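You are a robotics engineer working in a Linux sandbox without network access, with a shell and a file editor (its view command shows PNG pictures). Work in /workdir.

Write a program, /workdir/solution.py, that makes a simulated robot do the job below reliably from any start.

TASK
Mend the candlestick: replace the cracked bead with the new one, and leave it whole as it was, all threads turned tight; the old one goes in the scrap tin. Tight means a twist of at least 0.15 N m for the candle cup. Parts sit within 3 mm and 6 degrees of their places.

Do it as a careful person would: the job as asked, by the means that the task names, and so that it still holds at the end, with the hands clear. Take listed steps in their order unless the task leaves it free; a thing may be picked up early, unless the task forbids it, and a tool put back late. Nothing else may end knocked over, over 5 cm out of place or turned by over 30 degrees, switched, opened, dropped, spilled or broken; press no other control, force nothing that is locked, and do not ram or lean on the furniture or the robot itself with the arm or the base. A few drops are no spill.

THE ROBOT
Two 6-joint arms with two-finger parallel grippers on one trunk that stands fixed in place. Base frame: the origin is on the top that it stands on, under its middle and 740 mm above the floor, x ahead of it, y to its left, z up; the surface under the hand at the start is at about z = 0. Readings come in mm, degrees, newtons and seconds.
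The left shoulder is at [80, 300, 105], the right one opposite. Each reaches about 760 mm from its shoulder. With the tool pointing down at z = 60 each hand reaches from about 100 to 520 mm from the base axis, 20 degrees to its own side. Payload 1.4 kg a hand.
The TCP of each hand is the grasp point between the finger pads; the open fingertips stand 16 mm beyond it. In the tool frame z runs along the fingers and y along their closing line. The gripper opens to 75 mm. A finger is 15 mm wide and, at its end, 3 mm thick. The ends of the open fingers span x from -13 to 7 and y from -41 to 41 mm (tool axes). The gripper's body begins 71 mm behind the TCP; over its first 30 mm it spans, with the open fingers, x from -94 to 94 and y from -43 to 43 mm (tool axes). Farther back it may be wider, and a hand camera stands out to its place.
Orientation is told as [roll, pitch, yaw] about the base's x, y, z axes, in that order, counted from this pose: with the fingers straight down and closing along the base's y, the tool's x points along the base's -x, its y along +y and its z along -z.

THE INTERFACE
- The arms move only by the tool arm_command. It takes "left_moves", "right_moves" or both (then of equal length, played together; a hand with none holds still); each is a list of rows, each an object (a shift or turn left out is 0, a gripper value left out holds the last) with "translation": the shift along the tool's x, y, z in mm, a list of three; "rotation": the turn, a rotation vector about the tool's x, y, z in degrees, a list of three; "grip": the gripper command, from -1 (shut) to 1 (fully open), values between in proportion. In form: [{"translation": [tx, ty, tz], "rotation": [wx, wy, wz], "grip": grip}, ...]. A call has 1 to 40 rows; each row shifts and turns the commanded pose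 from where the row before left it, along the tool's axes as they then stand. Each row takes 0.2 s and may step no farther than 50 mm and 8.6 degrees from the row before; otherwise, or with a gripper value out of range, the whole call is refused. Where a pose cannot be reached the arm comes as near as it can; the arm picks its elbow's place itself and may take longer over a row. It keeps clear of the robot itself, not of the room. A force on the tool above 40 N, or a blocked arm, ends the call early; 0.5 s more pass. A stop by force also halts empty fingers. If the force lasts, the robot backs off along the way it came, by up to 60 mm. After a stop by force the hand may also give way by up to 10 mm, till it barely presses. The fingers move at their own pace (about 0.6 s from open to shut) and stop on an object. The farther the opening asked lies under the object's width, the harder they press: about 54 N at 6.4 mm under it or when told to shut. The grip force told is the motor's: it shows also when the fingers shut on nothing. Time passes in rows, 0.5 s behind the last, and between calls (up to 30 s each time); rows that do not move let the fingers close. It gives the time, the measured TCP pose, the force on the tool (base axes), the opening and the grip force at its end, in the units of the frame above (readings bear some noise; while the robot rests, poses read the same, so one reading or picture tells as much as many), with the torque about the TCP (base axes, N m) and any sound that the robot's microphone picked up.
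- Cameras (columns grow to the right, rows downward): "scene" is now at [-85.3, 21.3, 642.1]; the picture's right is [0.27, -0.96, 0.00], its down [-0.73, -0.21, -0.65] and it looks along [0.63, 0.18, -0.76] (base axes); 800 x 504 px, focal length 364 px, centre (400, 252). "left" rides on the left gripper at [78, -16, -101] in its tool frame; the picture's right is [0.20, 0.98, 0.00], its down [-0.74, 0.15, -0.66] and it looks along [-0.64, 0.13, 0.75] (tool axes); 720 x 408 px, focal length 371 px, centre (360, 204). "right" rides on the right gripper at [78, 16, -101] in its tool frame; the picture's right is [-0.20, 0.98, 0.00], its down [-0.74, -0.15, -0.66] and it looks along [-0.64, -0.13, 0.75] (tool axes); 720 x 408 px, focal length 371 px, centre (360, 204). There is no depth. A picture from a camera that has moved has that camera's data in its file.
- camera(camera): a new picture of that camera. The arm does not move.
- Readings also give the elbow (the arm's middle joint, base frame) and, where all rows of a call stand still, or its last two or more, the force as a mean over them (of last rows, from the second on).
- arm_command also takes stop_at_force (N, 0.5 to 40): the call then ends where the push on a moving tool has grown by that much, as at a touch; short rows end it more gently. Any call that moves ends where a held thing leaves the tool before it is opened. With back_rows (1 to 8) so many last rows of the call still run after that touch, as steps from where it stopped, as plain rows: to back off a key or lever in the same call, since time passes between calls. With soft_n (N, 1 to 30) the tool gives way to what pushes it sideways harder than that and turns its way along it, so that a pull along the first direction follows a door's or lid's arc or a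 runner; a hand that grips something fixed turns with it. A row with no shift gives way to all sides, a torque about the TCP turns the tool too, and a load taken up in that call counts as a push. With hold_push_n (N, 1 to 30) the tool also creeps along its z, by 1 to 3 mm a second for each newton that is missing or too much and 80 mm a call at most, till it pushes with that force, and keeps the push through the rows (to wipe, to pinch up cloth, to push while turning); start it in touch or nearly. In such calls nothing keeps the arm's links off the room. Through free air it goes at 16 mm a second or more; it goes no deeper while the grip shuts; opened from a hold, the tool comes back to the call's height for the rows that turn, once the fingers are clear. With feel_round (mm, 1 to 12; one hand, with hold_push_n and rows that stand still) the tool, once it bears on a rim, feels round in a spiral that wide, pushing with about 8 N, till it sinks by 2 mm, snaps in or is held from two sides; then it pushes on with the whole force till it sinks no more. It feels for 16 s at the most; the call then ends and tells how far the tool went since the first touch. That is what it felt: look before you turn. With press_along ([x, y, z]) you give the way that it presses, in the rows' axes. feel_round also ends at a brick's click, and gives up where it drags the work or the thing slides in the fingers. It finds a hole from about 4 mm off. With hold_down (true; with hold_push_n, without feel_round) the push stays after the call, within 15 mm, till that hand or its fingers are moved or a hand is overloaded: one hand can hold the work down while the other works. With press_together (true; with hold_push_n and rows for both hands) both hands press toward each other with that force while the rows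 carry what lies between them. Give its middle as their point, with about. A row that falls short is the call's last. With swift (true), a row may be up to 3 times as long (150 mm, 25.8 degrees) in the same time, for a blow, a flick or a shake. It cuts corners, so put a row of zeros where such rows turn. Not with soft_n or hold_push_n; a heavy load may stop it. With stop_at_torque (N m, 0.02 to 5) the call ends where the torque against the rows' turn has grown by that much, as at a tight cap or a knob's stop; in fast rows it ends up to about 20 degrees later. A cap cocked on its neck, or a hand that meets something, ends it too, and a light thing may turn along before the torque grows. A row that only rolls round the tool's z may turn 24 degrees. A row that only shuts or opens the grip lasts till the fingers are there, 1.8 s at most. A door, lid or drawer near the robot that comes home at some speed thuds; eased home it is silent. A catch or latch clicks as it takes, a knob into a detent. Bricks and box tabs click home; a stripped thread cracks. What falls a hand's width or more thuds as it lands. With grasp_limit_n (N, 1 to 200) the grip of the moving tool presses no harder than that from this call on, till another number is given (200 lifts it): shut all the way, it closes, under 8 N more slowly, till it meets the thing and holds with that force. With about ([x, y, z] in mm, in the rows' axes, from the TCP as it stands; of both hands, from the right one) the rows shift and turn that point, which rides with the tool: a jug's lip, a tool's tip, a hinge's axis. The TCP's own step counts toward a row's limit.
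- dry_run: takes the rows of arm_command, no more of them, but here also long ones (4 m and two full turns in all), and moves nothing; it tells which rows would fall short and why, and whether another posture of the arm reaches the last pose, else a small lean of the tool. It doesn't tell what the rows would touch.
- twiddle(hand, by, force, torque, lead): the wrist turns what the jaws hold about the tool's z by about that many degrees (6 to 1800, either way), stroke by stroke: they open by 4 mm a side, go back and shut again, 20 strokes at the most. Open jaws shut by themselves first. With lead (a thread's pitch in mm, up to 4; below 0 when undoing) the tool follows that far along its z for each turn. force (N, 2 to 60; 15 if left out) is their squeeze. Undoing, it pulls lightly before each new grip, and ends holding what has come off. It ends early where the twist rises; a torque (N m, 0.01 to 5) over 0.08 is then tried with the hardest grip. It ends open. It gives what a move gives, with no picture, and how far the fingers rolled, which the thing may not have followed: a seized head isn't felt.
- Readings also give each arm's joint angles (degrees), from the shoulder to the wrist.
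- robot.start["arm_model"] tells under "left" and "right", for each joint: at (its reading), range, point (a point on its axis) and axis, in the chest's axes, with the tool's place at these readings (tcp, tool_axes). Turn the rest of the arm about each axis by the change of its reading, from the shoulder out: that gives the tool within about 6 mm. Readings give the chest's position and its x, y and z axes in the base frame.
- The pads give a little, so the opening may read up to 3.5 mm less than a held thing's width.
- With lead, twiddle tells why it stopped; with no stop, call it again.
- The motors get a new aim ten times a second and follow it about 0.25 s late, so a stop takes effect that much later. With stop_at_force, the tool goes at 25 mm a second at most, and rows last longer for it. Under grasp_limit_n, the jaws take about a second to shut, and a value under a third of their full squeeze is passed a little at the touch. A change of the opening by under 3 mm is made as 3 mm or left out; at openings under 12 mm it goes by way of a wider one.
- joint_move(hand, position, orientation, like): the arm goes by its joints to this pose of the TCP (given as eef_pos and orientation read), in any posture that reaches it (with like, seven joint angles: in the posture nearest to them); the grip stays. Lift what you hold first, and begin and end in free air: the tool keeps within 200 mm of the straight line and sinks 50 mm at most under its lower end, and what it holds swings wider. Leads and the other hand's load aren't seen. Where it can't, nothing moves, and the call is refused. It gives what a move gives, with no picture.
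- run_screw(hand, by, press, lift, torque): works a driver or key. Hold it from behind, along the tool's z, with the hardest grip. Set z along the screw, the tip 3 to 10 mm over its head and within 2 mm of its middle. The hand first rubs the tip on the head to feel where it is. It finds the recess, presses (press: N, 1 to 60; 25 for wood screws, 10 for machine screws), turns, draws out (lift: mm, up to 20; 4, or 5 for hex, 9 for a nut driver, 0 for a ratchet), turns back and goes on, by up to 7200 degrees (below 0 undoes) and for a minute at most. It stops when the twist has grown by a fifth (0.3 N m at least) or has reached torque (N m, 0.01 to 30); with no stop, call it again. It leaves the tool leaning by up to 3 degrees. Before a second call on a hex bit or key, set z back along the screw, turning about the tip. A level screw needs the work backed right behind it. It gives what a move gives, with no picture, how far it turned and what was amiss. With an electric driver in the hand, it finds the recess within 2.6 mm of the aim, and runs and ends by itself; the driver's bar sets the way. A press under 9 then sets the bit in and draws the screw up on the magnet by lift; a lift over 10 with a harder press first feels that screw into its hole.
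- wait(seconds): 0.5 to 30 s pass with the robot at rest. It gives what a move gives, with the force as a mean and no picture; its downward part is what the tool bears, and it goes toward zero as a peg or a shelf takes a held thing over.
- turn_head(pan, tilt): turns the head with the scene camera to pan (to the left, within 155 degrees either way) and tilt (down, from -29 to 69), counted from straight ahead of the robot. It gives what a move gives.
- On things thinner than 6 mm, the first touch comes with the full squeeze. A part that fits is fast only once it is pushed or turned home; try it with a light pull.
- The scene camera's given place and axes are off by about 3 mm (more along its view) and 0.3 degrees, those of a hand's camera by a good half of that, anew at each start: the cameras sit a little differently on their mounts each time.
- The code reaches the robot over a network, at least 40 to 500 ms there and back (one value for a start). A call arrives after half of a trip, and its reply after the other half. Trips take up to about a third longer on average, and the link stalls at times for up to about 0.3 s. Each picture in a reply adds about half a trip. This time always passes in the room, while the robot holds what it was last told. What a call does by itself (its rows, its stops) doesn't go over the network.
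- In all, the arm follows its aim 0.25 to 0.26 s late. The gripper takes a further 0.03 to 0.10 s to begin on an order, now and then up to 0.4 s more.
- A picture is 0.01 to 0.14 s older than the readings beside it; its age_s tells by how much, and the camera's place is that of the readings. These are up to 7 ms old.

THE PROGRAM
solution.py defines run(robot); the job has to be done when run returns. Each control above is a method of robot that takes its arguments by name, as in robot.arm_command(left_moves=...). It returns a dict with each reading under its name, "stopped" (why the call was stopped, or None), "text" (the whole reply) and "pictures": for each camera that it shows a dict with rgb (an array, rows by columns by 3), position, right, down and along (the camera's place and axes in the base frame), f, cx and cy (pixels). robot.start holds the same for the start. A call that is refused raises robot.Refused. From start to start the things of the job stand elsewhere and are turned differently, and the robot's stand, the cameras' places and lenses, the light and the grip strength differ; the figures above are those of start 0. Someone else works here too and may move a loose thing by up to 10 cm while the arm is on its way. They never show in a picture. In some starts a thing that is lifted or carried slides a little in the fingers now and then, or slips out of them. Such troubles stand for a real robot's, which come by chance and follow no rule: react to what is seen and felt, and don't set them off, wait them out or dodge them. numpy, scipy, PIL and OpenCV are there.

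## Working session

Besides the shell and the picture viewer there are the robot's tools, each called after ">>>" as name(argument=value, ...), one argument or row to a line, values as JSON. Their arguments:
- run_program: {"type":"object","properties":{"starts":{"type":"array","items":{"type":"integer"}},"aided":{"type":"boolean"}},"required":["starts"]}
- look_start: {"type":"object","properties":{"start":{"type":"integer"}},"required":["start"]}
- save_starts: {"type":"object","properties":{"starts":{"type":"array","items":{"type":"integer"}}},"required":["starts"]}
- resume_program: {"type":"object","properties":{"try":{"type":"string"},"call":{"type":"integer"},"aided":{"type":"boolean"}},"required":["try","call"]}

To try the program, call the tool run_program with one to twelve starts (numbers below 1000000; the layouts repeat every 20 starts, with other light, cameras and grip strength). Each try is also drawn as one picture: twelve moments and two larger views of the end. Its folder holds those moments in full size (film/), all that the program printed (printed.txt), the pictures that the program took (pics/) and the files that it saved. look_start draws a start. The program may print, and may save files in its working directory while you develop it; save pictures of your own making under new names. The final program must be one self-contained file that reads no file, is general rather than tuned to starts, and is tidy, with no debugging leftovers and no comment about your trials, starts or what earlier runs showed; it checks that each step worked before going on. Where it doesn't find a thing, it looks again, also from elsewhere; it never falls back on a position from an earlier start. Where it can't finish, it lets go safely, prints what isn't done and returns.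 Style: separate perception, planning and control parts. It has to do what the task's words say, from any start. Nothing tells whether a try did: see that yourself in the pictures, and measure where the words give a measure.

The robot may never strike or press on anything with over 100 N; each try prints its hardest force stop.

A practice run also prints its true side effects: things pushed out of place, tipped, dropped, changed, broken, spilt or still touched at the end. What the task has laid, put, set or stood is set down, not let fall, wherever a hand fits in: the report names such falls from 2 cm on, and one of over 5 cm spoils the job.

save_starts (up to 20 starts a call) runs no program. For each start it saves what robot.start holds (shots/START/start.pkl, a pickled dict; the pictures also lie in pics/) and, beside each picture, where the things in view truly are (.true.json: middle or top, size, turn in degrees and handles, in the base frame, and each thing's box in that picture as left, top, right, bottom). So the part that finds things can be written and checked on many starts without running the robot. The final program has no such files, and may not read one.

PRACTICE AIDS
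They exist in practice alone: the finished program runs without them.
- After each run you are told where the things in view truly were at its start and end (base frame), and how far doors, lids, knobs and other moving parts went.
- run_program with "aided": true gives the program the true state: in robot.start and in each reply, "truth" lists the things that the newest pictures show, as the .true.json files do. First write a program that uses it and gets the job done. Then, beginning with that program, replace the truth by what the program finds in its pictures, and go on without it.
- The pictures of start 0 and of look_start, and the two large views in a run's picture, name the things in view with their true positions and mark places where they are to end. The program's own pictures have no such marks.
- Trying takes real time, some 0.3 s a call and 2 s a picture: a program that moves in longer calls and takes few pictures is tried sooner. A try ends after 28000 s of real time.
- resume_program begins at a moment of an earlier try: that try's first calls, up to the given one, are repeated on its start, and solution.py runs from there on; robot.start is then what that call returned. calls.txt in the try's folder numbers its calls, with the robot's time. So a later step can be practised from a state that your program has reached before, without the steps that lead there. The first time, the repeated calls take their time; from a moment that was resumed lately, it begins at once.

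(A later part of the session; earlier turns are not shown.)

```bash
cd /workdir/dev; ls; wc -l src/*; cat mk.sh mkr.sh simall.sh lyall.sh; cat exp/harness.py
```

```text
ba.py
ba2.py
bak
base.py
e1.py
e2.py
ed.py
exp
fitm.py
fitm2.py
kin.py
lg.sh
lib.py
lyall.sh
mk.sh
mkr.sh
ov.py
plot.py
py
rec.py
sheet.py
sim.py
simall.sh
src
src_v1
st.py
t10.py
t11.py
t12.py
t13.py
t14.py
t15.py
t16.py
t17.py
t18.py
t19.py
t20.py
t21.py
t22.py
t23.py
t24.py
t25.py
t26.py
t27.py
t28.py
t29.py
t3.py
t30.py
t31.py
t32.py
t33.py
t34.py
t35.py
t36.py
t37.py
t38.py
t4.py
t40.py
t41.py
t42.py
t43.py
t44.py
t45.py
t46.py
t47.py
t48.py
t49.py
t5.py
t50.py
t51.py
t52.py
t53.py
t54.py
t55.py
t6.py
t7.py
t8.py
t9.py
t_cal.py
t_tip.py
t_tip2.py
x.sh
x2.sh
   193 src/10_geometry.py
   118 src/15_parts.py
   294 src/20_calibration.py
   131 src/30_outlines.py
   232 src/40_things.py
   389 src/50_planning.py
   169 src/60_arm.py
   281 src/70_scout.py
   449 src/80_job.py
  2256 total
#!/bin/bash
cd /workdir/dev; python - "$@" <<'P'
import sys,glob
open('../solution.py','w').write('\n\n'.join(open(f).read() for f in sorted(glob.glob('src/*.py')))+''.join(open(f).read() for f in sys.argv[1:]))
P
#!/bin/bash
# mkr.sh "('027_start3', 155)"  -> harness with resume
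cd /workdir/dev; python - "$1" <<'P'
import sys
open('/tmp/h.py','w').write(open('exp/harness.py').read().replace('#RESUME#','RESUME = '+sys.argv[1]))
P
./mk.sh ${2:-} /tmp/h.py
(OMP_NUM_THREADS=1 python sim.py 0 1 2 3 4 5 6 7 8 9 > /tmp/s1 2>&1 &  OMP_NUM_THREADS=1 python sim.py 10 11 12 13 14 15 16 17 18 19 > /tmp/s2 2>&1; wait); cat /tmp/s1 /tmp/s2
(OMP_NUM_THREADS=1 python t55.py 0 1 2 3 4 5 6 7 8 9 > /tmp/l1 2>&1 &  OMP_NUM_THREADS=1 python t55.py 10 11 12 13 14 15 16 17 18 19 > /tmp/l2 2>&1; wait); cat /tmp/l1 /tmp/l2 > /tmp/l; wc -l /tmp/l; grep -v " ok " /tmp/l | cut -c1-170; awk '/ ok /{for(i=1;i<NF;i++)if($i=="ok")print $2,$3,$(i+1)}' /tmp/l | sort | uniq -c | awk '{printf "%s:%s:%s x%s; ",$2,$3,$4,$1}'


# ---- development harness
import pickle, time, sys, traceback, functools
np.set_printoptions(suppress=True, linewidth=220, precision=1)
REC = {'fits': [], 'states': {}, 'views': []}
RESUME = None
import builtins
LOG = open('log.txt', 'w')
def print(*a, **k):
    t = ' '.join(str(x) for x in a).replace('; the commanded pose is now the measured one', '').replace('array', ''); LOG.write(t + '\n'); LOG.flush()
    if not t.startswith((' ', '[')) or t.startswith('   >> MOVED'): builtins.print(SPY.n, t[-500:])
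#RESUME#
PARTS = {p.name: p for p in AS_FOUND + [NEW_BEAD]}
TRUE = {'lower collar': 'silver collar', 'upper collar': 'silver collar', 'baluster': 'silver baluster', 'red bead': 'jasper bead'}
class Spy:
    def __init__(s, robot): s.r = robot; s.start = robot.start; s.Refused = robot.Refused; s.n = 0; s.pics = 0; s.t = 0; s.seen = {}; s.tw = 0; s.tws = []; s.feel = None; s.tcps = [robot.start['left_eef_pos'], robot.start['right_eef_pos']]
    def __getattr__(s, name):
        def call(**kw):
            r = getattr(s.r, name)(**kw); s.n += 1; s.t = r.get('time', s.t)
            if r.get('stopped') or r.get('sound'): print('   !!', s.n, s.t, r.get('stopped'), r.get('sound'), 'twist', r['left_wrist_torque'][2], 'w', r['left_grip_width'], r['right_grip_width'], 'yaw', r['left_orientation'][2])
            if 'left the tool' in (r.get('stopped') or ''):
                h = [TRUE.get(a.held.name, a.held.name) for a in MENDER.arms if a.held]; print('SLIP', h, r['left_eef_pos'], [(t['centre'], t['tilt']) for t in r.get('truth') or [] if t['name'] in h])
            if 'out of reach' in r.get('text', ''): print('   !! REACH', s.n, [l for l in r['text'].split(chr(10)) if 'out of reach' in l], r['left_eef_pos'], r['right_eef_pos'])
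            for t in r.get('truth') or []:
                if t['name'] == 'candlestick foot':
                    old = s.seen.setdefault('f', t['centre'])
                    if apart(old, t['centre']) > 1.5 or t['tilt'] > 1: print('   >> foot', s.n, old, t['centre'], t['tilt']); s.seen['f'] = t['centre']
            s.truth = r.get('truth') or []
            if name == 'arm_command': s.tws.append(r['left_wrist_torque'][2])
            if len(kw.get('left_moves') or []) > 5 and r['left_grip_width'] < 45: s.tw = r['left_wrist_torque'][2]
            if getattr(s, 'feel', None) is not None and name == 'arm_command':
                ts = {t['name']: t for t in s.truth if 'centre' in t}; a = MENDER.left; c, ft = max([t for t in s.truth if a.held and t['name'] == TRUE.get(a.held.name, a.held.name)], key=lambda t: t['centre'][2], default=None), ts.get('candlestick foot')
                P = a.model.true_pose(a.model.solve(read_tool_pose(r, 'left')))
                print('   feel', (P - s.feel)[:3, 3], 'goal', (a.goal_pose - s.feel)[:2, 3], r['left_wrist_force'], c and ft and (np.subtract(c['centre'], ft['centre']) - (0, 0, 85 + a.held.height / 2), c['tilt'], ft['tilt']))
            if name == 'camera':
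                s.pics += 1
                for p in r['pictures'].values(): p['n'] = s.pics; p['truth'] = r.get('truth') or []
            tcps = [r.get(k + '_eef_pos') for k in ('left', 'right')] if 'left_eef_pos' in r else s.tcps
            held = [TRUE.get(a.held.name, a.held.name) for a in MENDER.arms if a.held] if 'MENDER' in globals() else []
            for t in s.truth:
                if 'centre' not in t or t['name'] in ('silver collar', 'stick tin'): continue
                old, was = s.seen.get(t['name'], (t['centre'], None))
                near = t['name'] in held or min(np.linalg.norm(np.subtract(p, t['centre'])) for p in tcps + s.tcps) < 70
                if np.linalg.norm(np.subtract(old, t['centre'])) > 8 and not near and not was and not (t['centre'][2] > 40 and 'foot' not in t['name']): print('   >> MOVED', t['name'], old, t['centre'], t.get('tilt'))
                s.seen[t['name']] = (t['centre'], near)
            s.tcps = tcps
            return r
        return call
_vi = View.__init__
def _view_init(s, picture, pose=None):
    _vi(s, picture, pose); s.n = picture.get('n'); s.truth = picture.get('truth', [])
    if pose is not None: REC['views'].append((s.n, s.pose, s.focal, s.centre, None, s.truth))
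View.__init__ = _view_init
def _log(who, profile, pose, edges, P, sc, reach, tilt):
    foot = profile[-1, 1] > 100
    mid = apply(P, [0, 0, (85 if foot else profile[-1, 1] / 2)])
    ts = [t for e in edges for t in e.view.truth if 'centre' in t and foot == ('foot' in t['name']) and t['name'] not in ('black bead pad', 'scrap tin')]
    t = min(ts, key=lambda t: np.linalg.norm(mid - t['centre'])) if ts else None
    d = inverse(pose) @ P
    if who != 'find_rod' or reach[0] < 6: print(f"   {who} #{[e.view.n for e in edges]} {sc:.2f} at {P[:3,3]} d {P[:3,3]-pose[:3,3]}", t and f"| {t['name']} err {mid - t['centre']} t{t.get('tilt')} y{t.get('yaw')}")
    REC['fits'].append(dict(who=who, profile=profile, guess=pose, pose=P, score=sc, truth=t, reach=reach, tilt=tilt,
        arms=[(a.pose, a.opening, a.held and a.held.name, a.hold) for a in MENDER.arms], threaded=[p.name for p in MENDER.layout.threaded],
        views=[(e.view.n, e.view.pose, e.view.focal, e.view.centre, np.packbits(e.hidden), e.view.truth) for e in edges]))
_fit, _sight, _lying, _changed = fit_outline, sight, find_lying, changed_places
def fit_outline(profile, pose, edges, reach, *a, **kw):
    tilt = 0; P, sc = _fit(profile, pose, edges, reach, *a, **kw); who = sys._getframe(1).f_code.co_name
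    if 'finest' not in kw and not a: _log(who, profile, pose, edges, P, sc, reach, tilt)
    return P, sc
def sight(profile, pose, edges, reach, **kw):
    tilt = 0; P, sc = _sight(profile, pose, edges, reach, **kw); _log(sys._getframe(1).f_code.co_name, profile, pose, [edges], P, sc, reach, tilt)
    return P, sc
def find_lying(part, middle, edges, floor):
    t0 = time.process_time(); P, sc = _lying(part, middle, edges, floor)
    _log(f'lying {part.name} tilt {tilt_of(P):.0f} h {heading_of(P[:3, 2]):.0f} ({time.process_time() - t0:.1f}s)', part.profile, part.posed(middle), edges, P, sc, (0,), part.name)
    return P, sc
def changed_places(before, edges, pad):
    r = _changed(before, edges, pad); print('   changed', before.n, edges.view.n, [p[:2].round() for p in r[:14]]); return r
_box = fit_box
def fit_box(box, near, edges):
    b = _box(box, near, edges); t = [t for t in edges.view.truth if t['name'] == ('scrap tin' if box is TIN else 'black bead pad')]
    print('   box', b.size, b.place, b.heading, t and ((b.place - t[0]['centre'])[:2], (b.heading - t[0]['yaw'] + 45) % (180 if box is TIN else 90) - 45)); return b
def _plain(x):
    if isinstance(x, Part): return ('PART', x.name)
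    if isinstance(x, Box): return ('BOX', vars(x))
    if isinstance(x, list): return [_plain(v) for v in x]
    if isinstance(x, dict): return {_plain(k): _plain(v) for k, v in x.items()}
    return copy.deepcopy(x)
def _rich(x):
    if isinstance(x, tuple) and x[:1] == ('PART',): return PARTS[x[1]]
    if isinstance(x, tuple) and x[:1] == ('BOX',): return Box(**x[1])
    if isinstance(x, list): return [_rich(v) for v in x]
    if isinstance(x, dict): return {_rich(k): _rich(v) for k, v in x.items()}
    return x
def _holders(M):
    c = M.scout.calibration
    return dict(M=M, S=M.scout, lay=M.layout, T=M.layout.tabletop, L=M.left, R=M.right, KL=M.left.model, KR=M.right.model, scene=c.scene, C=c)
def _snapshot(M):
    ok = (np.ndarray, bool, int, float, type(None), Part, Box, np.floating, np.bool_)
    def good(v): return isinstance(v, ok) or (isinstance(v, list) and all(map(good, v))) or (isinstance(v, dict) and all(isinstance(k, (Part, str)) for k in v) and all(map(good, v.values())))
    return {n: {k: _plain(v) for k, v in vars(o).items() if good(v) and k not in ('rgb', 'points', 'reply')} for n, o in _holders(M).items()}
def _trace(cls, names):
    for n in names:
        def wrap(f, n=n):
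            @functools.wraps(f)
            def g(s, *a, **k):
                if n == 'next_step':
                    if s.calibrated: REC['states'][SPY.n] = _snapshot(s)
                    if s.scout.first_views: REC['first'] = [vars(v) for v in s.scout.first_views]
                    return f(s, *a, **k)
                n0 = SPY.n
                if n not in ('locate_at_tip', '_close_on', '_regrip_cup'): print(f"[{SPY.n} {SPY.t:.0f}s] {n}", *[getattr(x, 'name', None) or getattr(x, 'side', '') for x in a], *[x.held.name for x in a if getattr(x, 'held', None)], flush=True)
                if n == '_feel_for_hole': SPY.feel = a[1]
                try: r = f(s, *a, **k)
                finally: SPY.feel = None
                if n == '_feel_for_hole': print('   passes', SPY.n - n0 - 1, (a[0].pose - a[1])[:3, 3])
                if n == '_close_on': print('   width', a[0].opening - 2 * a[1].radius)
                if n == 'locate_at_tip':
                    ts = [t for t in SPY.truth if 'centre' in t]; foot = [t for t in ts if 'foot' in t['name']]; h = max([t for t in ts if t['name'] == TRUE.get(a[0].held.name, a[0].held.name)], key=lambda t: t['centre'][2], default=None)
                    print('   offset', r[1][:3, 3] - r[0] - 170 * UP, foot and h and ('true', np.subtract(h['centre'], foot[0]['centre'])[:2], h['centre'][2] - a[0].held.height / 2 - 170, h['tilt']), 'hold', apply(inverse(a[0].pose) @ r[1], a[0].held.grip_height * UP))
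                if n == '_regrip_cup':
                    ts = {t['name']: t for t in SPY.truth if 'centre' in t}; c, ft = ts.get('candle cup'), ts.get('candlestick foot')
                    print('   cup', round(s.layout.cup_turns, 2), c and (c['yaw'], c['centre'][2]), ft and ft['yaw'], c and ft and (c['yaw'] - ft['yaw'] + 180) % 360 - 180, 'twist', SPY.tw)
                if n == '_release_cup':
                    ts = {t['name']: t for t in SPY.truth if 'centre' in t}; c, ft = ts.get('candle cup'), ts.get('candlestick foot')
                    print('CUP', round(s.layout.cup_turns, 2), c and ft and (c['yaw'] - ft['yaw'] + 180) % 360 - 180, 'from', REC.get('rel0'))
                if n == '_regrip_cup' and s.layout.cup_turns == 4: REC['rel0'] = c and ft and (c['yaw'] - ft['yaw'] + 180) % 360 - 180
                if n in ('finds_on_rod', 'finds_in_tin'): print('   ->', r)
                if n == '_turn_home': print('   home', r, SPY.n - n0 - 3, SPY.tws[-(SPY.n - n0 - 3):])
                if n == 'calibrate': c = s.calibration; print('  ', c.errors, c.leaflet[:3, 3])
                return r
            return g
        if hasattr(cls, n): setattr(cls, n, wrap(getattr(cls, n)))
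_trace(Mender, [n for n in vars(Mender) if callable(getattr(Mender, n)) and n[0] != '_'] + ['_feel_for_hole', '_hold_foot', '_close_on', '_regrip_cup', '_release_cup', '_turn_home'])
_trace(Scout, ['calibrate', 'survey', '_search_stick', '_search_new_bead', 'find_on_table', 'finds_on_rod', 'finds_in_tin', 'locate_at_tip'])
def run(robot):
    global SPY, MENDER; SPY = Spy(robot); t0 = time.process_time()
    try:
        if RESUME:
            old = pickle.load(open(f'/workdir/runs/{RESUME[0]}/log.pkl', 'rb')); SPY.start = {**old['start'], **{k: v for k, v in robot.start.items() if k != 'pictures'}}; SPY.n = RESUME[1]
            REC['start'] = old['start']; MENDER = M = Mender(SPY)
            M.scout.calibration = Calibration({a.side: a.model for a in M.arms}, SPY.start['pictures']['scene'])
            for n, o in _holders(M).items(): vars(o).update(_rich(old['states'][RESUME[1]][n]))
            M.scout.first_views = []
            for d in old.get('first', []): v = View.__new__(View); vars(v).update(d); M.scout.first_views.append(v)
            (RESUME[2] if len(RESUME) > 2 else Mender.mend)(M)
        else:
            REC['start'] = {k: v for k, v in robot.start.items()}; MENDER = Mender(SPY); MENDER.mend()
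    except Exception: print('CRASH ' + traceback.format_exc()[-900:])
    print('END', SPY.n, SPY.t, SPY.pics, 'cpu', round(time.process_time() - t0)); pickle.dump(REC, open('log.pkl', 'wb'))
```

```bash
cd /workdir/dev; cat src/10_geometry.py src/15_parts.py src/50_planning.py
```

```text
import contextlib
import copy
import itertools
from dataclasses import dataclass, replace

import cv2
import numpy as np
from scipy import ndimage, sparse
from scipy.sparse.csgraph import dijkstra
from scipy.spatial.distance import cdist
from scipy.spatial.transform import Rotation

# ======================================================================================
# Geometry: poses are 4 x 4 matrices, lengths are in mm and angles in degrees.
# ======================================================================================

UP = np.array([0.0, 0.0, 1.0])
FINGERS_DOWN = np.diag([-1.0, 1.0, -1.0])


def rot(axis, angle):
    """Rotation matrix about the x (0), y (1) or z (2) axis."""
    c, s = np.cos(np.radians(angle)), np.sin(np.radians(angle))
    i, j = (axis + 1) % 3, (axis + 2) % 3
    matrix = np.eye(3)
    matrix[i, i], matrix[i, j], matrix[j, i], matrix[j, j] = c, -s, s, c
    return matrix


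def from_rotvec(vector):
    return Rotation.from_rotvec(vector, degrees=True).as_matrix()


def to_rotvec(matrix):
    return Rotation.from_matrix(matrix).as_rotvec(degrees=True)


def make_pose(position, axes=None):
    pose = np.eye(4)
    pose[:3, 3] = position
    if axes is not None:
        pose[:3, :3] = axes
    return pose


def inverse(pose):
    return make_pose(-pose[:3, :3].T @ pose[:3, 3], pose[:3, :3].T)


def apply(pose, points):
    return np.asarray(points, float) @ pose[:3, :3].T + pose[:3, 3]


def shifted(pose, shift):
    return make_pose(pose[:3, 3] + shift, pose[:3, :3])


def unit(vector):
    return vector / np.linalg.norm(vector, axis=-1, keepdims=True)


def heading_of(vector):
    return np.degrees(np.arctan2(vector[1], vector[0]))


def tilt_of(pose):
    """The angle of a pose's z axis from the vertical."""
    return np.degrees(np.arccos(np.clip(pose[2, 2], -1, 1)))


def ahead(heading):
    """Level unit vector with this heading."""
    return rot(2, heading)[:, 0]


def at_height(point, z):
    return np.array([point[0], point[1], z], float)


def apart(first, second):
    """Level distance between two points."""
    return np.hypot(first[0] - second[0], first[1] - second[1])


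def crossing(points, directions):
    """The point nearest to all the lines that run through these points in these directions."""
    across = np.eye(3) - unit(directions)[:, :, None] * unit(directions)[:, None]
    return np.linalg.solve(across.sum(axis=0), np.einsum("nij,nj->i", across, points))


def leaning(heading, lean):
    """Tool axes with level jaws, the fingers leaning from straight down toward the heading."""
    return rot(2, heading) @ rot(1, -lean) @ FINGERS_DOWN


def blend(first, last, step, turn):
    """Poses on the straight way from first (left out) to last, step mm and turn degrees apart."""
    shift = last[:3, 3] - first[:3, 3]
    vector = to_rotvec(last[:3, :3] @ first[:3, :3].T)
    count = int(np.ceil(max(np.linalg.norm(shift) / step, np.linalg.norm(vector) / turn, 1e-6)))
    return [make_pose(first[:3, 3] + shift * t, from_rotvec(vector * t) @ first[:3, :3])
            for t in np.arange(1, count + 1) / count]


def read_tool_pose(reply, side):
    turn = Rotation.from_euler("xyz", reply[side + "_orientation"], degrees=True).as_matrix()
    return make_pose(reply[side + "_eef_pos"], turn @ FINGERS_DOWN)


def read_camera_pose(picture):
    axes = np.array([picture["right"], picture["down"], picture["along"]]).T
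    return make_pose(picture["position"], Rotation.from_matrix(axes).as_matrix())


class Kinematics:
    """One arm's chain, with the errors that lie between its motor readings and the true hand."""

    SHOULDER_OFFSET, UPPER_ARM, FOREARM, FOREARM_BEND, WRIST = 20.0, 264.06, 252.24, 13.75, 73.9
    TCP_FROM_WRIST = np.array([44.0, 0.0, 166.3])
    LINK_WEIGHTS = np.array([14.4, 9.6, 4.6, 11.3])            # N: upper arm, forearm, wrist, hand
    SAG = np.array([0.0, 0.045, 0.05, 0.15, 0.65, 0.0])        # degrees for each N m on a joint

    def __init__(self, side, start):
        model = start["arm_model"][side]
        self.sign = 1.0 if side == "left" else -1.0
        self.base = at_height(model["point"][0], start["chest position"][2])
        self.limits = np.delete(np.array(model["range"], float), 2, axis=0)
        self.told_mount = inverse(read_tool_pose(start, side)) @ read_camera_pose(start["pictures"][side])
        self.mount = self.told_mount.copy()
        self.zero_errors = np.zeros(6)
        self.base_error = np.zeros(3)

    def chain(self, q):
        """The ideal tool pose at these joint angles, with each joint's axis and a point on it."""
        s = self.sign
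        plane = rot(2, -s * q[0])
        shoulder = self.base + plane[:, 0] * self.SHOULDER_OFFSET
        elbow = shoulder + (plane @ rot(1, q[1]))[:, 2] * self.UPPER_ARM
        hinge = elbow + (plane @ rot(1, q[1] + q[2] - self.FOREARM_BEND))[:, 2] * self.FOREARM
        link = plane @ rot(1, q[1] + q[2] + q[3])
        wrist = hinge + link[:, 2] * self.WRIST
        tool = link @ rot(0, -s * (q[4] - 90)) @ rot(2, -s * q[5])
        axes = np.array([-s * UP, plane[:, 1], plane[:, 1], plane[:, 1], -s * link[:, 0], -s * tool[:, 2]])
        points = np.array([self.base, shoulder, elbow, hinge, wrist, wrist])
        return make_pose(wrist + tool @ self.TCP_FROM_WRIST, tool), axes, points

    def solve(self, pose):
        """The ideal joint angles for a tool pose; the arm is stretched where it is too far."""
        x, y, z = pose[:3, 3] - pose[:3, :3] @ self.TCP_FROM_WRIST - self.base
        bearing = heading_of((x, y))
        tool = rot(2, -bearing) @ pose[:3, :3]
        swing = np.degrees(np.arcsin(np.clip(tool[1, 2], -1, 1)))
        pitch = (np.degrees(np.arctan2(tool[0, 2], tool[2, 2])) + 60) % 360 - 60
        out = np.hypot(x, y) - self.SHOULDER_OFFSET - self.WRIST * np.sin(np.radians(pitch))
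        up = z - self.WRIST * np.cos(np.radians(pitch))
        a, b = self.UPPER_ARM, self.FOREARM
        bend = np.arccos(np.clip((out ** 2 + up ** 2 - a ** 2 - b ** 2) / (2 * a * b), -1, 1))
        shoulder = np.degrees(np.arctan2(out, up) - np.arctan2(b * np.sin(bend), a + b * np.cos(bend)))
        elbow = np.degrees(bend) + self.FOREARM_BEND
        roll = heading_of(((rot(1, pitch) @ rot(0, -swing)).T @ tool)[:, 0])
        s = self.sign
        return np.array([-s * bearing, shoulder, elbow, pitch - shoulder - elbow, 90 + s * swing, -s * roll])

    def weight_torques(self, q):
        pose, axes, points = self.chain(q)
        centres = np.vstack([(points[1:4] + points[2:5]) / 2, points[4] + 60 * pose[:3, 2]])
        torques = np.zeros(6)
        for joint in range(1, 5):
            lever = self.LINK_WEIGHTS[joint - 1:] @ (centres[joint - 1:] - points[joint]) / 1000
            torques[joint] = axes[joint, 1] * lever[0] - axes[joint, 0] * lever[1]
        return torques

    def link_angles(self, motors):
        return motors + self.zero_errors + self.SAG * self.weight_torques(motors)

    def true_pose(self, motors):
        return shifted(self.chain(self.link_angles(motors))[0], self.base_error)

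    def motors_for(self, true_pose):
        q = self.solve(shifted(true_pose, -self.base_error)) - self.zero_errors
        return q - self.SAG * self.weight_torques(q)

    def motors_at(self, picture):
        return self.solve(read_camera_pose(picture) @ inverse(self.told_mount))

    def slack(self, true_pose):
        """Degrees that the tightest joint has left at this pose; below 0 it is out of reach."""
        q = self.solve(shifted(true_pose, -self.base_error))
        stretch, fold = q[2] - self.FOREARM_BEND - 15, 155 - q[2]
        q -= self.zero_errors
        return min((q - self.limits[:, 0]).min(), (self.limits[:, 1] - q).min(), stretch, fold)


# ======================================================================================
# The candlestick: each piece is a turned shape, given as (radius, height) from below.
# ======================================================================================


@dataclass(frozen=True, eq=False)
class Part:
    name: str
    flank: np.ndarray
    grip_height: float
    lean: float = 45.0            # of the fingers; a low part needs more, for the hand to clear the rod
    bore: float = 3.7             # radius of the opening in its top
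    slide: float = 0.0            # the last bit of its way down the rod, which the hand does not carry it
    rests: tuple = (0, 90)        # the tilts at which it may lie on the table
    colour: str = "silver"

    @property
    def height(self):
        return self.flank[-1, 1]

    @property
    def radius(self):
        return self.flank[:, 0].max()

    @property
    def profile(self):
        return np.vstack([(3.7, 0), self.flank, (self.bore, self.height)])

    def middle(self, pose):
        return apply(pose, self.height / 2 * UP)

    def depth(self, tilt):
        """How far it reaches below its middle at this tilt."""
        sine, cosine = np.abs(np.sin(np.radians(tilt))), np.cos(np.radians(tilt))
        return np.max((self.flank - (0, self.height / 2)) @ (sine, -cosine))

    def may_be_left_at(self, tilt):
        """Whether it comes to rest gently from this tilt; it may tip over on to its side."""
        return np.abs(np.subtract(self.rests, tilt)).min() < 14 or 84 <= tilt <= 126

    def posed(self, middle, tilt=0.0, heading=0.0):
        """Its pose with its middle here, and its top tilted toward the heading."""
        return make_pose(middle, rot(2, heading) @ rot(1, tilt)) @ make_pose(-self.height / 2 * UP)


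def bead_flank(radius, height, flat):
    angles = np.linspace(-1, 1, 9) * np.arccos(flat / radius)
    return np.c_[radius * np.cos(angles), height / 2 * (1 + np.sin(angles) / np.sin(angles[-1]))]


FOOT = np.array([(47, 0), (47, 4.5), (44, 7.5), (35, 13), (24, 18), (14, 22.5), (12, 25), (12, 33),
                 (13.5, 33.5), (13.5, 36)])
ROD_RADIUS, ROD_TOP = 3.0, 170.0
COLLAR_FLANK = np.array([(14, 0), (14, 12)])

BEAD_RESTS = (0, 40, 65, 90)
OLD_BEAD = Part("cracked bead", bead_flank(17.7, 28, 6), 16, lean=57, rests=BEAD_RESTS, colour="green")
NEW_BEAD = Part("new bead", OLD_BEAD.flank, 16, lean=49, slide=11, rests=BEAD_RESTS, colour="green")
LOWER_COLLAR = Part("lower collar", COLLAR_FLANK, 12)
BALUSTER = Part("baluster", np.array([(11.5, 0), (11.5, 3), (8, 6), (9.2, 12), (13, 22), (14.9, 29), (14.5, 34),
                                      (12.5, 38), (10, 40)]), 32, rests=(0, 84, 180))
UPPER_COLLAR = Part("upper collar", COLLAR_FLANK, 12)
RED_BEAD = Part("red bead", bead_flank(13, 20, 4.5), 13.5, rests=BEAD_RESTS, colour="red")
DRIP_PAN = Part("drip pan", np.array([(11, 0), (12, 3), (27, 7.5), (27, 13.5)]), 13, rests=(0, 25, 75, 180))
CUP = Part("candle cup", np.array([(11, 0), (11.5, 3), (14.8, 7.5), (14.8, 32), (17, 35), (17, 37.5)]), 34,
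           bore=11.5, slide=4, rests=(0, 84, 180))
ABOVE_BEAD = [LOWER_COLLAR, BALUSTER, UPPER_COLLAR, RED_BEAD, DRIP_PAN]
AS_FOUND, MENDED = [OLD_BEAD, *ABOVE_BEAD, CUP], [NEW_BEAD, *ABOVE_BEAD, CUP]
THREAD_TURNS, THREAD_PITCH = 4, 1.0


def stack_height(parts):
    """Height above the table of the top of these parts, threaded on the foot in this order."""
    return FOOT[-1, 1] + sum(part.height for part in parts)


def upper_end(profile, height=128.0):
    first = np.argmax(profile[:, 1] > height)
    radius = np.interp(height, profile[first - 1:first + 1, 1], profile[first - 1:first + 1, 0])
    return np.vstack([(radius, height), profile[first:]])


def stack_profile(parts, cup_rise=0.0):
    pieces = [FOOT] + [part.flank + (0, stack_height(parts[:n]) + cup_rise * (part is CUP))
                       for n, part in enumerate(parts)]
    top = pieces[-1][-1, 1]
    rod = [(ROD_RADIUS, top), (ROD_RADIUS, ROD_TOP - 1.5), (ROD_RADIUS - 1.5, ROD_TOP), (0, ROD_TOP)]
    return np.vstack(pieces + [[(CUP.bore, top)] if CUP in parts else rod])


@dataclass(frozen=True, eq=False)
class Box:
    """The tin or the pad: its outer size, the height of its floor, and where it stands."""

    size: tuple
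    floor: float
    place: np.ndarray = (0, 0, 0)
    heading: float = 0.0

    @property
    def rim(self):
        """The ends of its four upper edges."""
        corners = np.array([(1, 1, 2), (-1, 1, 2), (-1, -1, 2), (1, -1, 2)]) * self.size / 2
        corners = self.place + corners @ rot(2, -self.heading)
        return np.stack([corners, np.roll(corners, 1, axis=0)], axis=1)

    def outside(self, points):
        """The level distance of each point from its sides; below 0 within them."""
        beyond = np.abs((points - self.place) @ rot(2, self.heading))[..., :2] - np.divide(self.size[:2], 2)
        return np.linalg.norm(np.maximum(beyond, 0), axis=-1) + np.minimum(beyond.max(axis=-1), 0)

    def gaps(self, points):
        outside, (to_floor, to_top) = self.outside(points), np.maximum(points[:, 2] - [[self.floor], [self.size[2]]], 0)
        return np.minimum(np.hypot(np.maximum(outside, 0), to_floor),
                          np.hypot(np.maximum(np.abs(outside + 2) - 2, 0), to_top))


TIN, PAD = Box((110, 90, 28), 4), Box((90, 90, 8), 8)
# ======================================================================================
# Planning: what stands where, and poses and routes that keep clear of it.
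# ======================================================================================

GRASP_DEPTH = 9.0                                 # from the TCP toward the fingertips to a part's axis
FINGER_SPHERES = np.array([                       # tool x, distance from the pad, tool z, radius
    (-1, 1, 11, 5), (-10, 2, 2, 6), (1, 2, -1, 6), (-21, 4, -14, 9), (-3, 4, -16, 9), (-33, 8, -34, 12),
    (-16, 9, -33, 12), (0, 9, -33, 12), (-4, 17, -53, 15), (-30, 15, -54, 14), (-56, 10, -56, 11),
    (-80, 6, -59, 10)], float)
HAND_SPHERES = np.array([(x, y, -83, 14) for x in (-82, -44, -5) for y in (-34, -11, 11, 34)]
                        + [(-44, 0, -112, 36), (-44, 0, -160, 42), (20, 0, -104, 20), (50, 0, -106, 20)], float)
CAMERA_SPHERES = np.array([(86, -28, -110, 19), (86, -8, -110, 19)], float)
ROBOT_POSTS = [(0, 0, 50, 650), (60, 300, 60, 110), (60, -300, 60, 110), (60, 235, 45, 6), (60, -235, 45, 6)]


@dataclass
class Layout:
    """What the robot knows of the table. Places and poses are those of the middles of undersides."""

    leaflet: np.ndarray
    tabletop: Tabletop
    threaded: list
    loose: dict
    stick: np.ndarray = None
    tin: Box = None
    pad: Box = None
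    wall: float = 520.0                           # its y, to the left of the table
    cup_turns: float = 0.0                        # by which the cup has been unscrewed

    @property
    def cup_rise(self):
        return np.clip(self.cup_turns, 0, THREAD_TURNS) * THREAD_PITCH

    @property
    def profile(self):
        return stack_profile(self.threaded, self.cup_rise)

    @property
    def boxes(self):
        return [box for box in (self.tin, self.pad) if box]

    @property
    def poses(self):
        """Those of all the parts that are known, on the rod or loose."""
< truncated lines 356-435 >
...hold):
    return abs(hold[1, 2]) > 0.7


def upright_lean(hold):
    """The lean of the fingers at which a part that is held in this way, not by its ends, is upright."""
    return -heading_of((-hold[2, 2], hold[0, 2]))


def jaw_span(part, hold):
    return part.height if by_ends(hold) else 2 * part.radius


def jaw_opening(part, hold):
    return min(jaw_span(part, hold) + 22, 75)


def carrying(hold, place, heading):
    """The tool pose that puts a part, held in this way, upright at this place."""
    return make_pose(place, rot(2, heading)) @ inverse(hold)


def foot_press(stick, heading, out=24, height=19):
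    """The pose in which the shut fingers, one above the other, bear on the dome of the foot."""
    axes = leaning(heading, 50) @ rot(2, 90)
    return make_pose(stick - out * ahead(heading) + height * UP - 16 * axes[:, 2], axes)


def backed_off(pose, back, up):
    return shifted(pose, up * UP - back * ahead(heading_of(pose[:3, 2])))


def off_rod(pose):
    """Where the hand waits before a grasp at the rod."""
    return backed_off(pose, 55, 12)


def off_table(pose):
    """Where the hand waits before a grasp on the table."""
    return pose @ make_pose(-60 * UP)


def way_between(first, last):
    return [first, *blend(first, last, 22, 90)]


class Planner:
    """Chooses poses and routes for one arm."""

    MARGIN, OTHER_ARM_MARGIN, WORKING_ARM_MARGIN = 15.0, 25.0, 45.0

    def __init__(self, arm, layout):
        self.arm, self.other, self.layout = arm, arm.other, layout
        self.model = arm.model

    def bearing(self, place):
        return heading_of(place - self.model.base)

    def gaps(self, poses, opening, without=(), other_poses=()):
        """For each pose, the least gap (mm) between the arm and anything else.

        With "table" left out, the fingertips and what they hold may touch it, and brush what stands on it.
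        """
        arms = [arm_spheres(self.arm, pose, opening) for pose in poses]
        spheres = np.vstack([piece for hand, forearm, _ in arms for piece in (hand, forearm)])
        local = apply(inverse(self.layout.leaflet), spheres[:, :3])
        outside = np.c_[np.abs(local[:, :2]) - LEAFLET_HALF_SIZE, -local[:, 2]]
        others = np.vstack([piece for pose in [self.other.pose, *other_poses]
                            for piece in arm_spheres(self.other, pose, self.other.opening)])
        margin = self.WORKING_ARM_MARGIN if other_poses else self.OTHER_ARM_MARGIN
        low, tips = "table" in without, ("table" in without) & (spheres[:, 3] <= 6)
        gaps = np.min([self.layout.gaps(spheres[:, :3], without) - spheres[:, 3] + 4 * low + 5 * tips,
                       np.where(tips, np.inf, spheres[:, 2] - spheres[:, 3] + 5 * low),
                       np.linalg.norm(np.maximum(outside, 0), axis=1) - spheres[:, 3] + 9 * tips,
                       self.layout.wall - spheres[:, 1] - spheres[:, 3],
                       sphere_gaps(spheres, others) - margin], axis=0)
        to_itself = [sphere_gaps(hand, upper_arm).min() for hand, _, upper_arm in arms]
        return np.minimum(gaps.reshape(len(poses), -1).min(axis=1), to_itself)

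    def room(self, poses, opening, without=(), other_poses=()):
        """The least gap at any of these poses; -inf where one of them is out of reach."""
        if min(self.model.slack(pose) for pose in poses) < 2 or any(map(self.arm.has_failed_at, poses)):
            return -np.inf
        return self.gaps(poses, opening, without, other_poses).min()

    def best_heading(self, place, poses_for, opening, without=(), offsets=range(-75, 76, 15), usual=0, drawback=None):
        """The heading, near the arm's own bearing, for which the given poses have the most room."""
        merits = {}
        for offset in offsets:
            heading = self.bearing(place) + offset
            room = self.room(poses_for(heading), opening, without)
            if room > 8:
                merits[heading] = min(room, 25) - 0.1 * abs(offset - usual) - (drawback(heading) if drawback else 0)
        return max(merits, key=merits.get, default=None)

    def route(self, goal, opening):
        """Legs, each a list of poses, on the shortest clear way from where the hand is to the goal."""
        ends = [self.arm.goal_pose, goal]
        end_gaps = self.gaps(ends, opening)

        def clear(poses):
            away = cdist([pose[:3, 3] for pose in poses], [end[:3, 3] for end in ends])
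            need = np.minimum((end_gaps - 1.5 + 0.15 * away).min(axis=1), self.MARGIN)
            return np.all(self.gaps(poses, opening) >= need)

        for count in (0, 30, 120):
            stops = ends + [pose for pose in self._stops(ends, count) if self.model.slack(pose) > 3 and clear([pose])]
            angles = np.array([self.model.motors_for(pose) for pose in stops])
            costs, legs = cdist(angles, angles) + 15, {}
            for _ in range(300):
                before = dijkstra(costs, indices=0, return_predecessors=True)[1]
                if before[1] < 0:
                    break
                path = [1]
                while path[0] != 0:
                    path.insert(0, before[path[0]])
                for a, b in itertools.pairwise(path):
                    if (a, b) not in legs:
                        legs[a, b] = self.swing(stops[a], stops[b])
                        if not clear(legs[a, b]):
                            costs[a, b] = costs[b, a] = np.inf
                            break
                else:
                    return [legs[pair] for pair in itertools.pairwise(path)]
        return None

    def _stops(self, ends, count):
        """Poses by which a route may go: back from and above its ends, scattered ones, and some near the ends."""
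        if count == 0:
            return []
        stops = [backed_off(end, back, up) @ make_pose(np.zeros(3), rot(1, -up / 10)) for end in ends
                 for back in (0, 45, 100) for up in (0, 45, 100, 170) if back or up]
        chance, bearings = np.random.default_rng(count), [self.bearing(end[:3, 3]) for end in ends]
        for _ in range(count):
            bearing = chance.uniform(min(bearings) - 30, max(bearings) + 30)
            place = at_height(self.model.base + chance.uniform(200, 400) * ahead(bearing), chance.uniform(90, 330))
            stops.append(make_pose(place, leaning(bearing + chance.uniform(-40, 40), chance.uniform(25, 65))))
        for end in ends * (count // 2 - 15):
            stops.append(self.model.true_pose(self.model.motors_for(end) + chance.normal(0, chance.uniform(5, 25), 6)))
        return stops

    def swing(self, first, last):
        """Poses on the way that the joints take evenly, eased at both ends."""
        a, b = self.model.motors_for(first), self.model.motors_for(last)
        count = len(blend(first, last, 20, 4.5)) + 1
        shares = (1 - np.cos(np.pi * np.arange(1, count + 1) / count)) / 2
        return [self.model.true_pose(a + (b - a) * share) for share in shares]

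    def look_pose(self, target, distance, headings, dips, without, other_poses=()):
        """The first pose with room in which the camera sees the target between the open fingers."""
        eye = self.model.mount[:3, 3]
        sighted = eye + distance * unit(Calibration.OPEN_FINGERTIPS.mean(axis=0) - eye)
        for heading, dip in itertools.product(headings, dips):
            axes = leaning(heading, 57 - dip)
            pose = make_pose(target - axes @ sighted, axes)
            line = np.linspace(apply(pose, eye), target, 20)[:-4]
            if (self.layout.gaps(line, without).min() > 15
                    and self.room([pose], 75, other_poses=other_poses) > 16):
                return pose
        return None

    def look_poses(self, target, distance, dips, without):
        """Poses for two looks at the target, one from each side; the nearer comes first."""
        offsets = np.array([28, 42, 56, 70, 85, 18])
        poses = [self.look_pose(target, distance, self.bearing(target) + side * offsets, dips, without)
                 for side in (-1, 1)]
        if all(pose is None for pose in poses):
            poses = [self.look_pose(target, distance, [self.bearing(target)], dips, without)]
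        return sorted((pose for pose in poses if pose is not None),
                      key=lambda pose: np.linalg.norm(pose[:3, 3] - self.arm.pose[:3, 3]))

    def watch_pose(self, working):
        """A pose in which the camera sees the rod's tip from the side, while the other hand has this pose there."""
        target = self.layout.stick + 150 * UP
        headings = self.bearing(target) + np.arange(-60, 61, 10)
        along = {heading: ahead(heading) @ ahead(heading_of(working[:3, 2])) for heading in headings}
        headings = sorted((h for h in headings if -0.88 < along[h] < 0.35), key=lambda h: abs(along[h] + 0.3))
        poses = (self.look_pose(target, distance, [heading], (12, 24, 2), ["stack"], [working])
                 for heading in headings for distance in (240, 200, 280))
        return next((pose for pose in poses if pose is not None), None)

    def stroke(self):
        """The first and last heading of the widest turn of the cup that the hand has room for."""
        headings = self.bearing(self.layout.stick) + np.arange(-50, 51, 10)
        labels, count = ndimage.label([self.room([self.layout.cup_grip(h)], 55, ["stack"]) > 10 for h in headings])
        widest = headings[labels == np.bincount(labels)[1:].argmax() + 1] if count else []
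        return (widest[0], widest[-1]) if len(widest) > 2 else None

    def overview_poses(self):
        """Poses from which the camera sees much of the table, from above."""
        poses = [self.high_pose(bearing, 280, 22) for bearing in (5, 40, -30, -60)]
        return [pose for pose in poses if self.room([pose], 75) > 15]

    def calibration_poses(self, chance):
        """Varied poses, from the arm's own side to the middle, that face the back of the table."""
        for y in np.linspace(330, 20, 10):
            while True:
                place = np.array([chance.uniform(220, 350), y * self.model.sign, chance.uniform(255, 320)])
                heading = heading_of(LEAFLET_ABOUT[:3, 3] - place) + chance.uniform(-25, 25)
                pose = make_pose(place, leaning(heading, chance.uniform(25, 48)) @ rot(2, chance.uniform(-25, 25)))
                if self.model.slack(pose) > 4:
                    yield pose
                    break

    def high_pose(self, bearing, reach=230, lean=42):
        heading = bearing * self.model.sign
        return make_pose(at_height(self.model.base + reach * ahead(heading), 260), leaning(heading, lean))

    def table_grip(self, part):
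        """The best way to take a loose part so that it can be put upright: its merit, heading and hold."""
        pose, grips = self.layout.loose[part], [(-np.inf, None, None)]
        place, bearing, upright = part.middle(pose), self.bearing(pose[:3, 3]), tilt_of(pose) <= 15
        first = bearing if upright else heading_of(pose[:3, 2])
        for heading in first + np.arange(0, 360, 15):
            tilt, turn = as_gripped(part, pose, heading)
            taken, offset = part.posed(place, tilt, heading + turn), abs((heading - bearing + 180) % 360 - 180)
            askew = np.degrees(np.arccos(min(taken[:3, 2] @ pose[:3, 2], 1)))
            if offset > 125 or askew > (70 if part.rests == BEAD_RESTS else 20):
                continue
            for lean in [part.lean, 20, 0, -20, 65] if upright else range(-42, 67, 6):
                hold = planned_hold(part, lean, tilt, turn)
                tool, needed = taken @ inverse(hold), upright_lean(hold)
                room = self.room(way_between(tool, off_table(tool)), jaw_opening(part, hold), [part, "table"])
                unfit = 1.5 * max(needed - 42, -32 - needed, 0) if not turn else 120 + abs(lean - 20) / 5
                unfit = abs(lean - part.lean) if upright else min(unfit, 100 + unfit / 6)
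                if room > 2:
                    grips.append((min(room, 25, 6 * room - 50) - offset / 10 - unfit - askew, heading, hold))
        return max(grips, key=lambda grip: grip[0])

    def parking_pose(self, part, hold):
        """A pose for the held part on a bare place, as nearly upright as the hand can put it, or None."""
        tilts = [tilt for tilt in sorted(range(-180, 181, 6), key=abs)
                 if -52 < upright_lean(hold) - tilt < 58 and part.may_be_left_at(abs(tilt))]
        levels = [(self._free_spots(part, spacing, lanes), room)
                  for spacing, room, lanes in [(50, 15, 1), (28, 12, 1), (24, 9, 0.75)]]
        opening = jaw_opening(part, hold)
        for tilt, (spots, room) in itertools.product([87] if by_ends(hold) else tilts, levels):
            offsets = (0, 45, -45, 90, -90) if abs(tilt) < 14 else (180 * (tilt > 0), 90, -90, 135, -135, 45, -45)
            for offset, spot in itertools.product(offsets, spots):
                pose = part.posed(spot + part.depth(tilt) * UP, tilt, self.bearing(spot) + offset)
                tool = pose @ inverse(hold)
                if (self.room([tool], opening, ["table"]) > room
                        and self.room(way_between(tool, off_table(tool)), opening, ["table"]) > room):
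                    return pose
        return None

    def _free_spots(self, part, spacing, lane_share):
        """Bare places that leave room for all that is to come: first those near the candlestick, off the trunk."""
        layout, base = self.layout, self.model.base
        spots = np.array([at_height(base + reach * ahead(bearing * self.model.sign), 0)
                          for reach in range(240, 500, 15) for bearing in range(-85, 95, 3)])
        free = (layout.gaps(spots) > part.radius + spacing) & layout.tabletop.are_bare(spots, part.radius + spacing)
        for place, toward, width, length in self._lanes(part):
            way, offsets = unit(at_height(toward - place, 0)), spots - at_height(place, 0)
            aside = offsets - np.clip(offsets @ way, 0, length)[:, None] * way
            free &= np.linalg.norm(aside, axis=1) > lane_share * width + part.radius
        return sorted(spots[free], key=lambda spot: apart(spot, layout.stick) + 0.5 * apart(spot, base)
                      + 10 * max(-55 - self.model.sign * self.bearing(spot), 0))

    def _lanes(self, part):
        """The ways to the things that are wanted before this part: place, shoulder, half width and length."""
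        layout, bases = self.layout, (self.model.base, self.other.model.base)
        lanes = [(layout.stick, base, 100, 220) for base in bases]
        lanes += [(layout.tin.place, min(bases, key=lambda base: base[1]), 110, 160)]
        return lanes + [(pose[:3, 3], self.model.base, other.radius + 42, 180) for other, pose in layout.loose.items()
                        if other not in MENDED or part not in MENDED or MENDED.index(other) < MENDED.index(part)]
```

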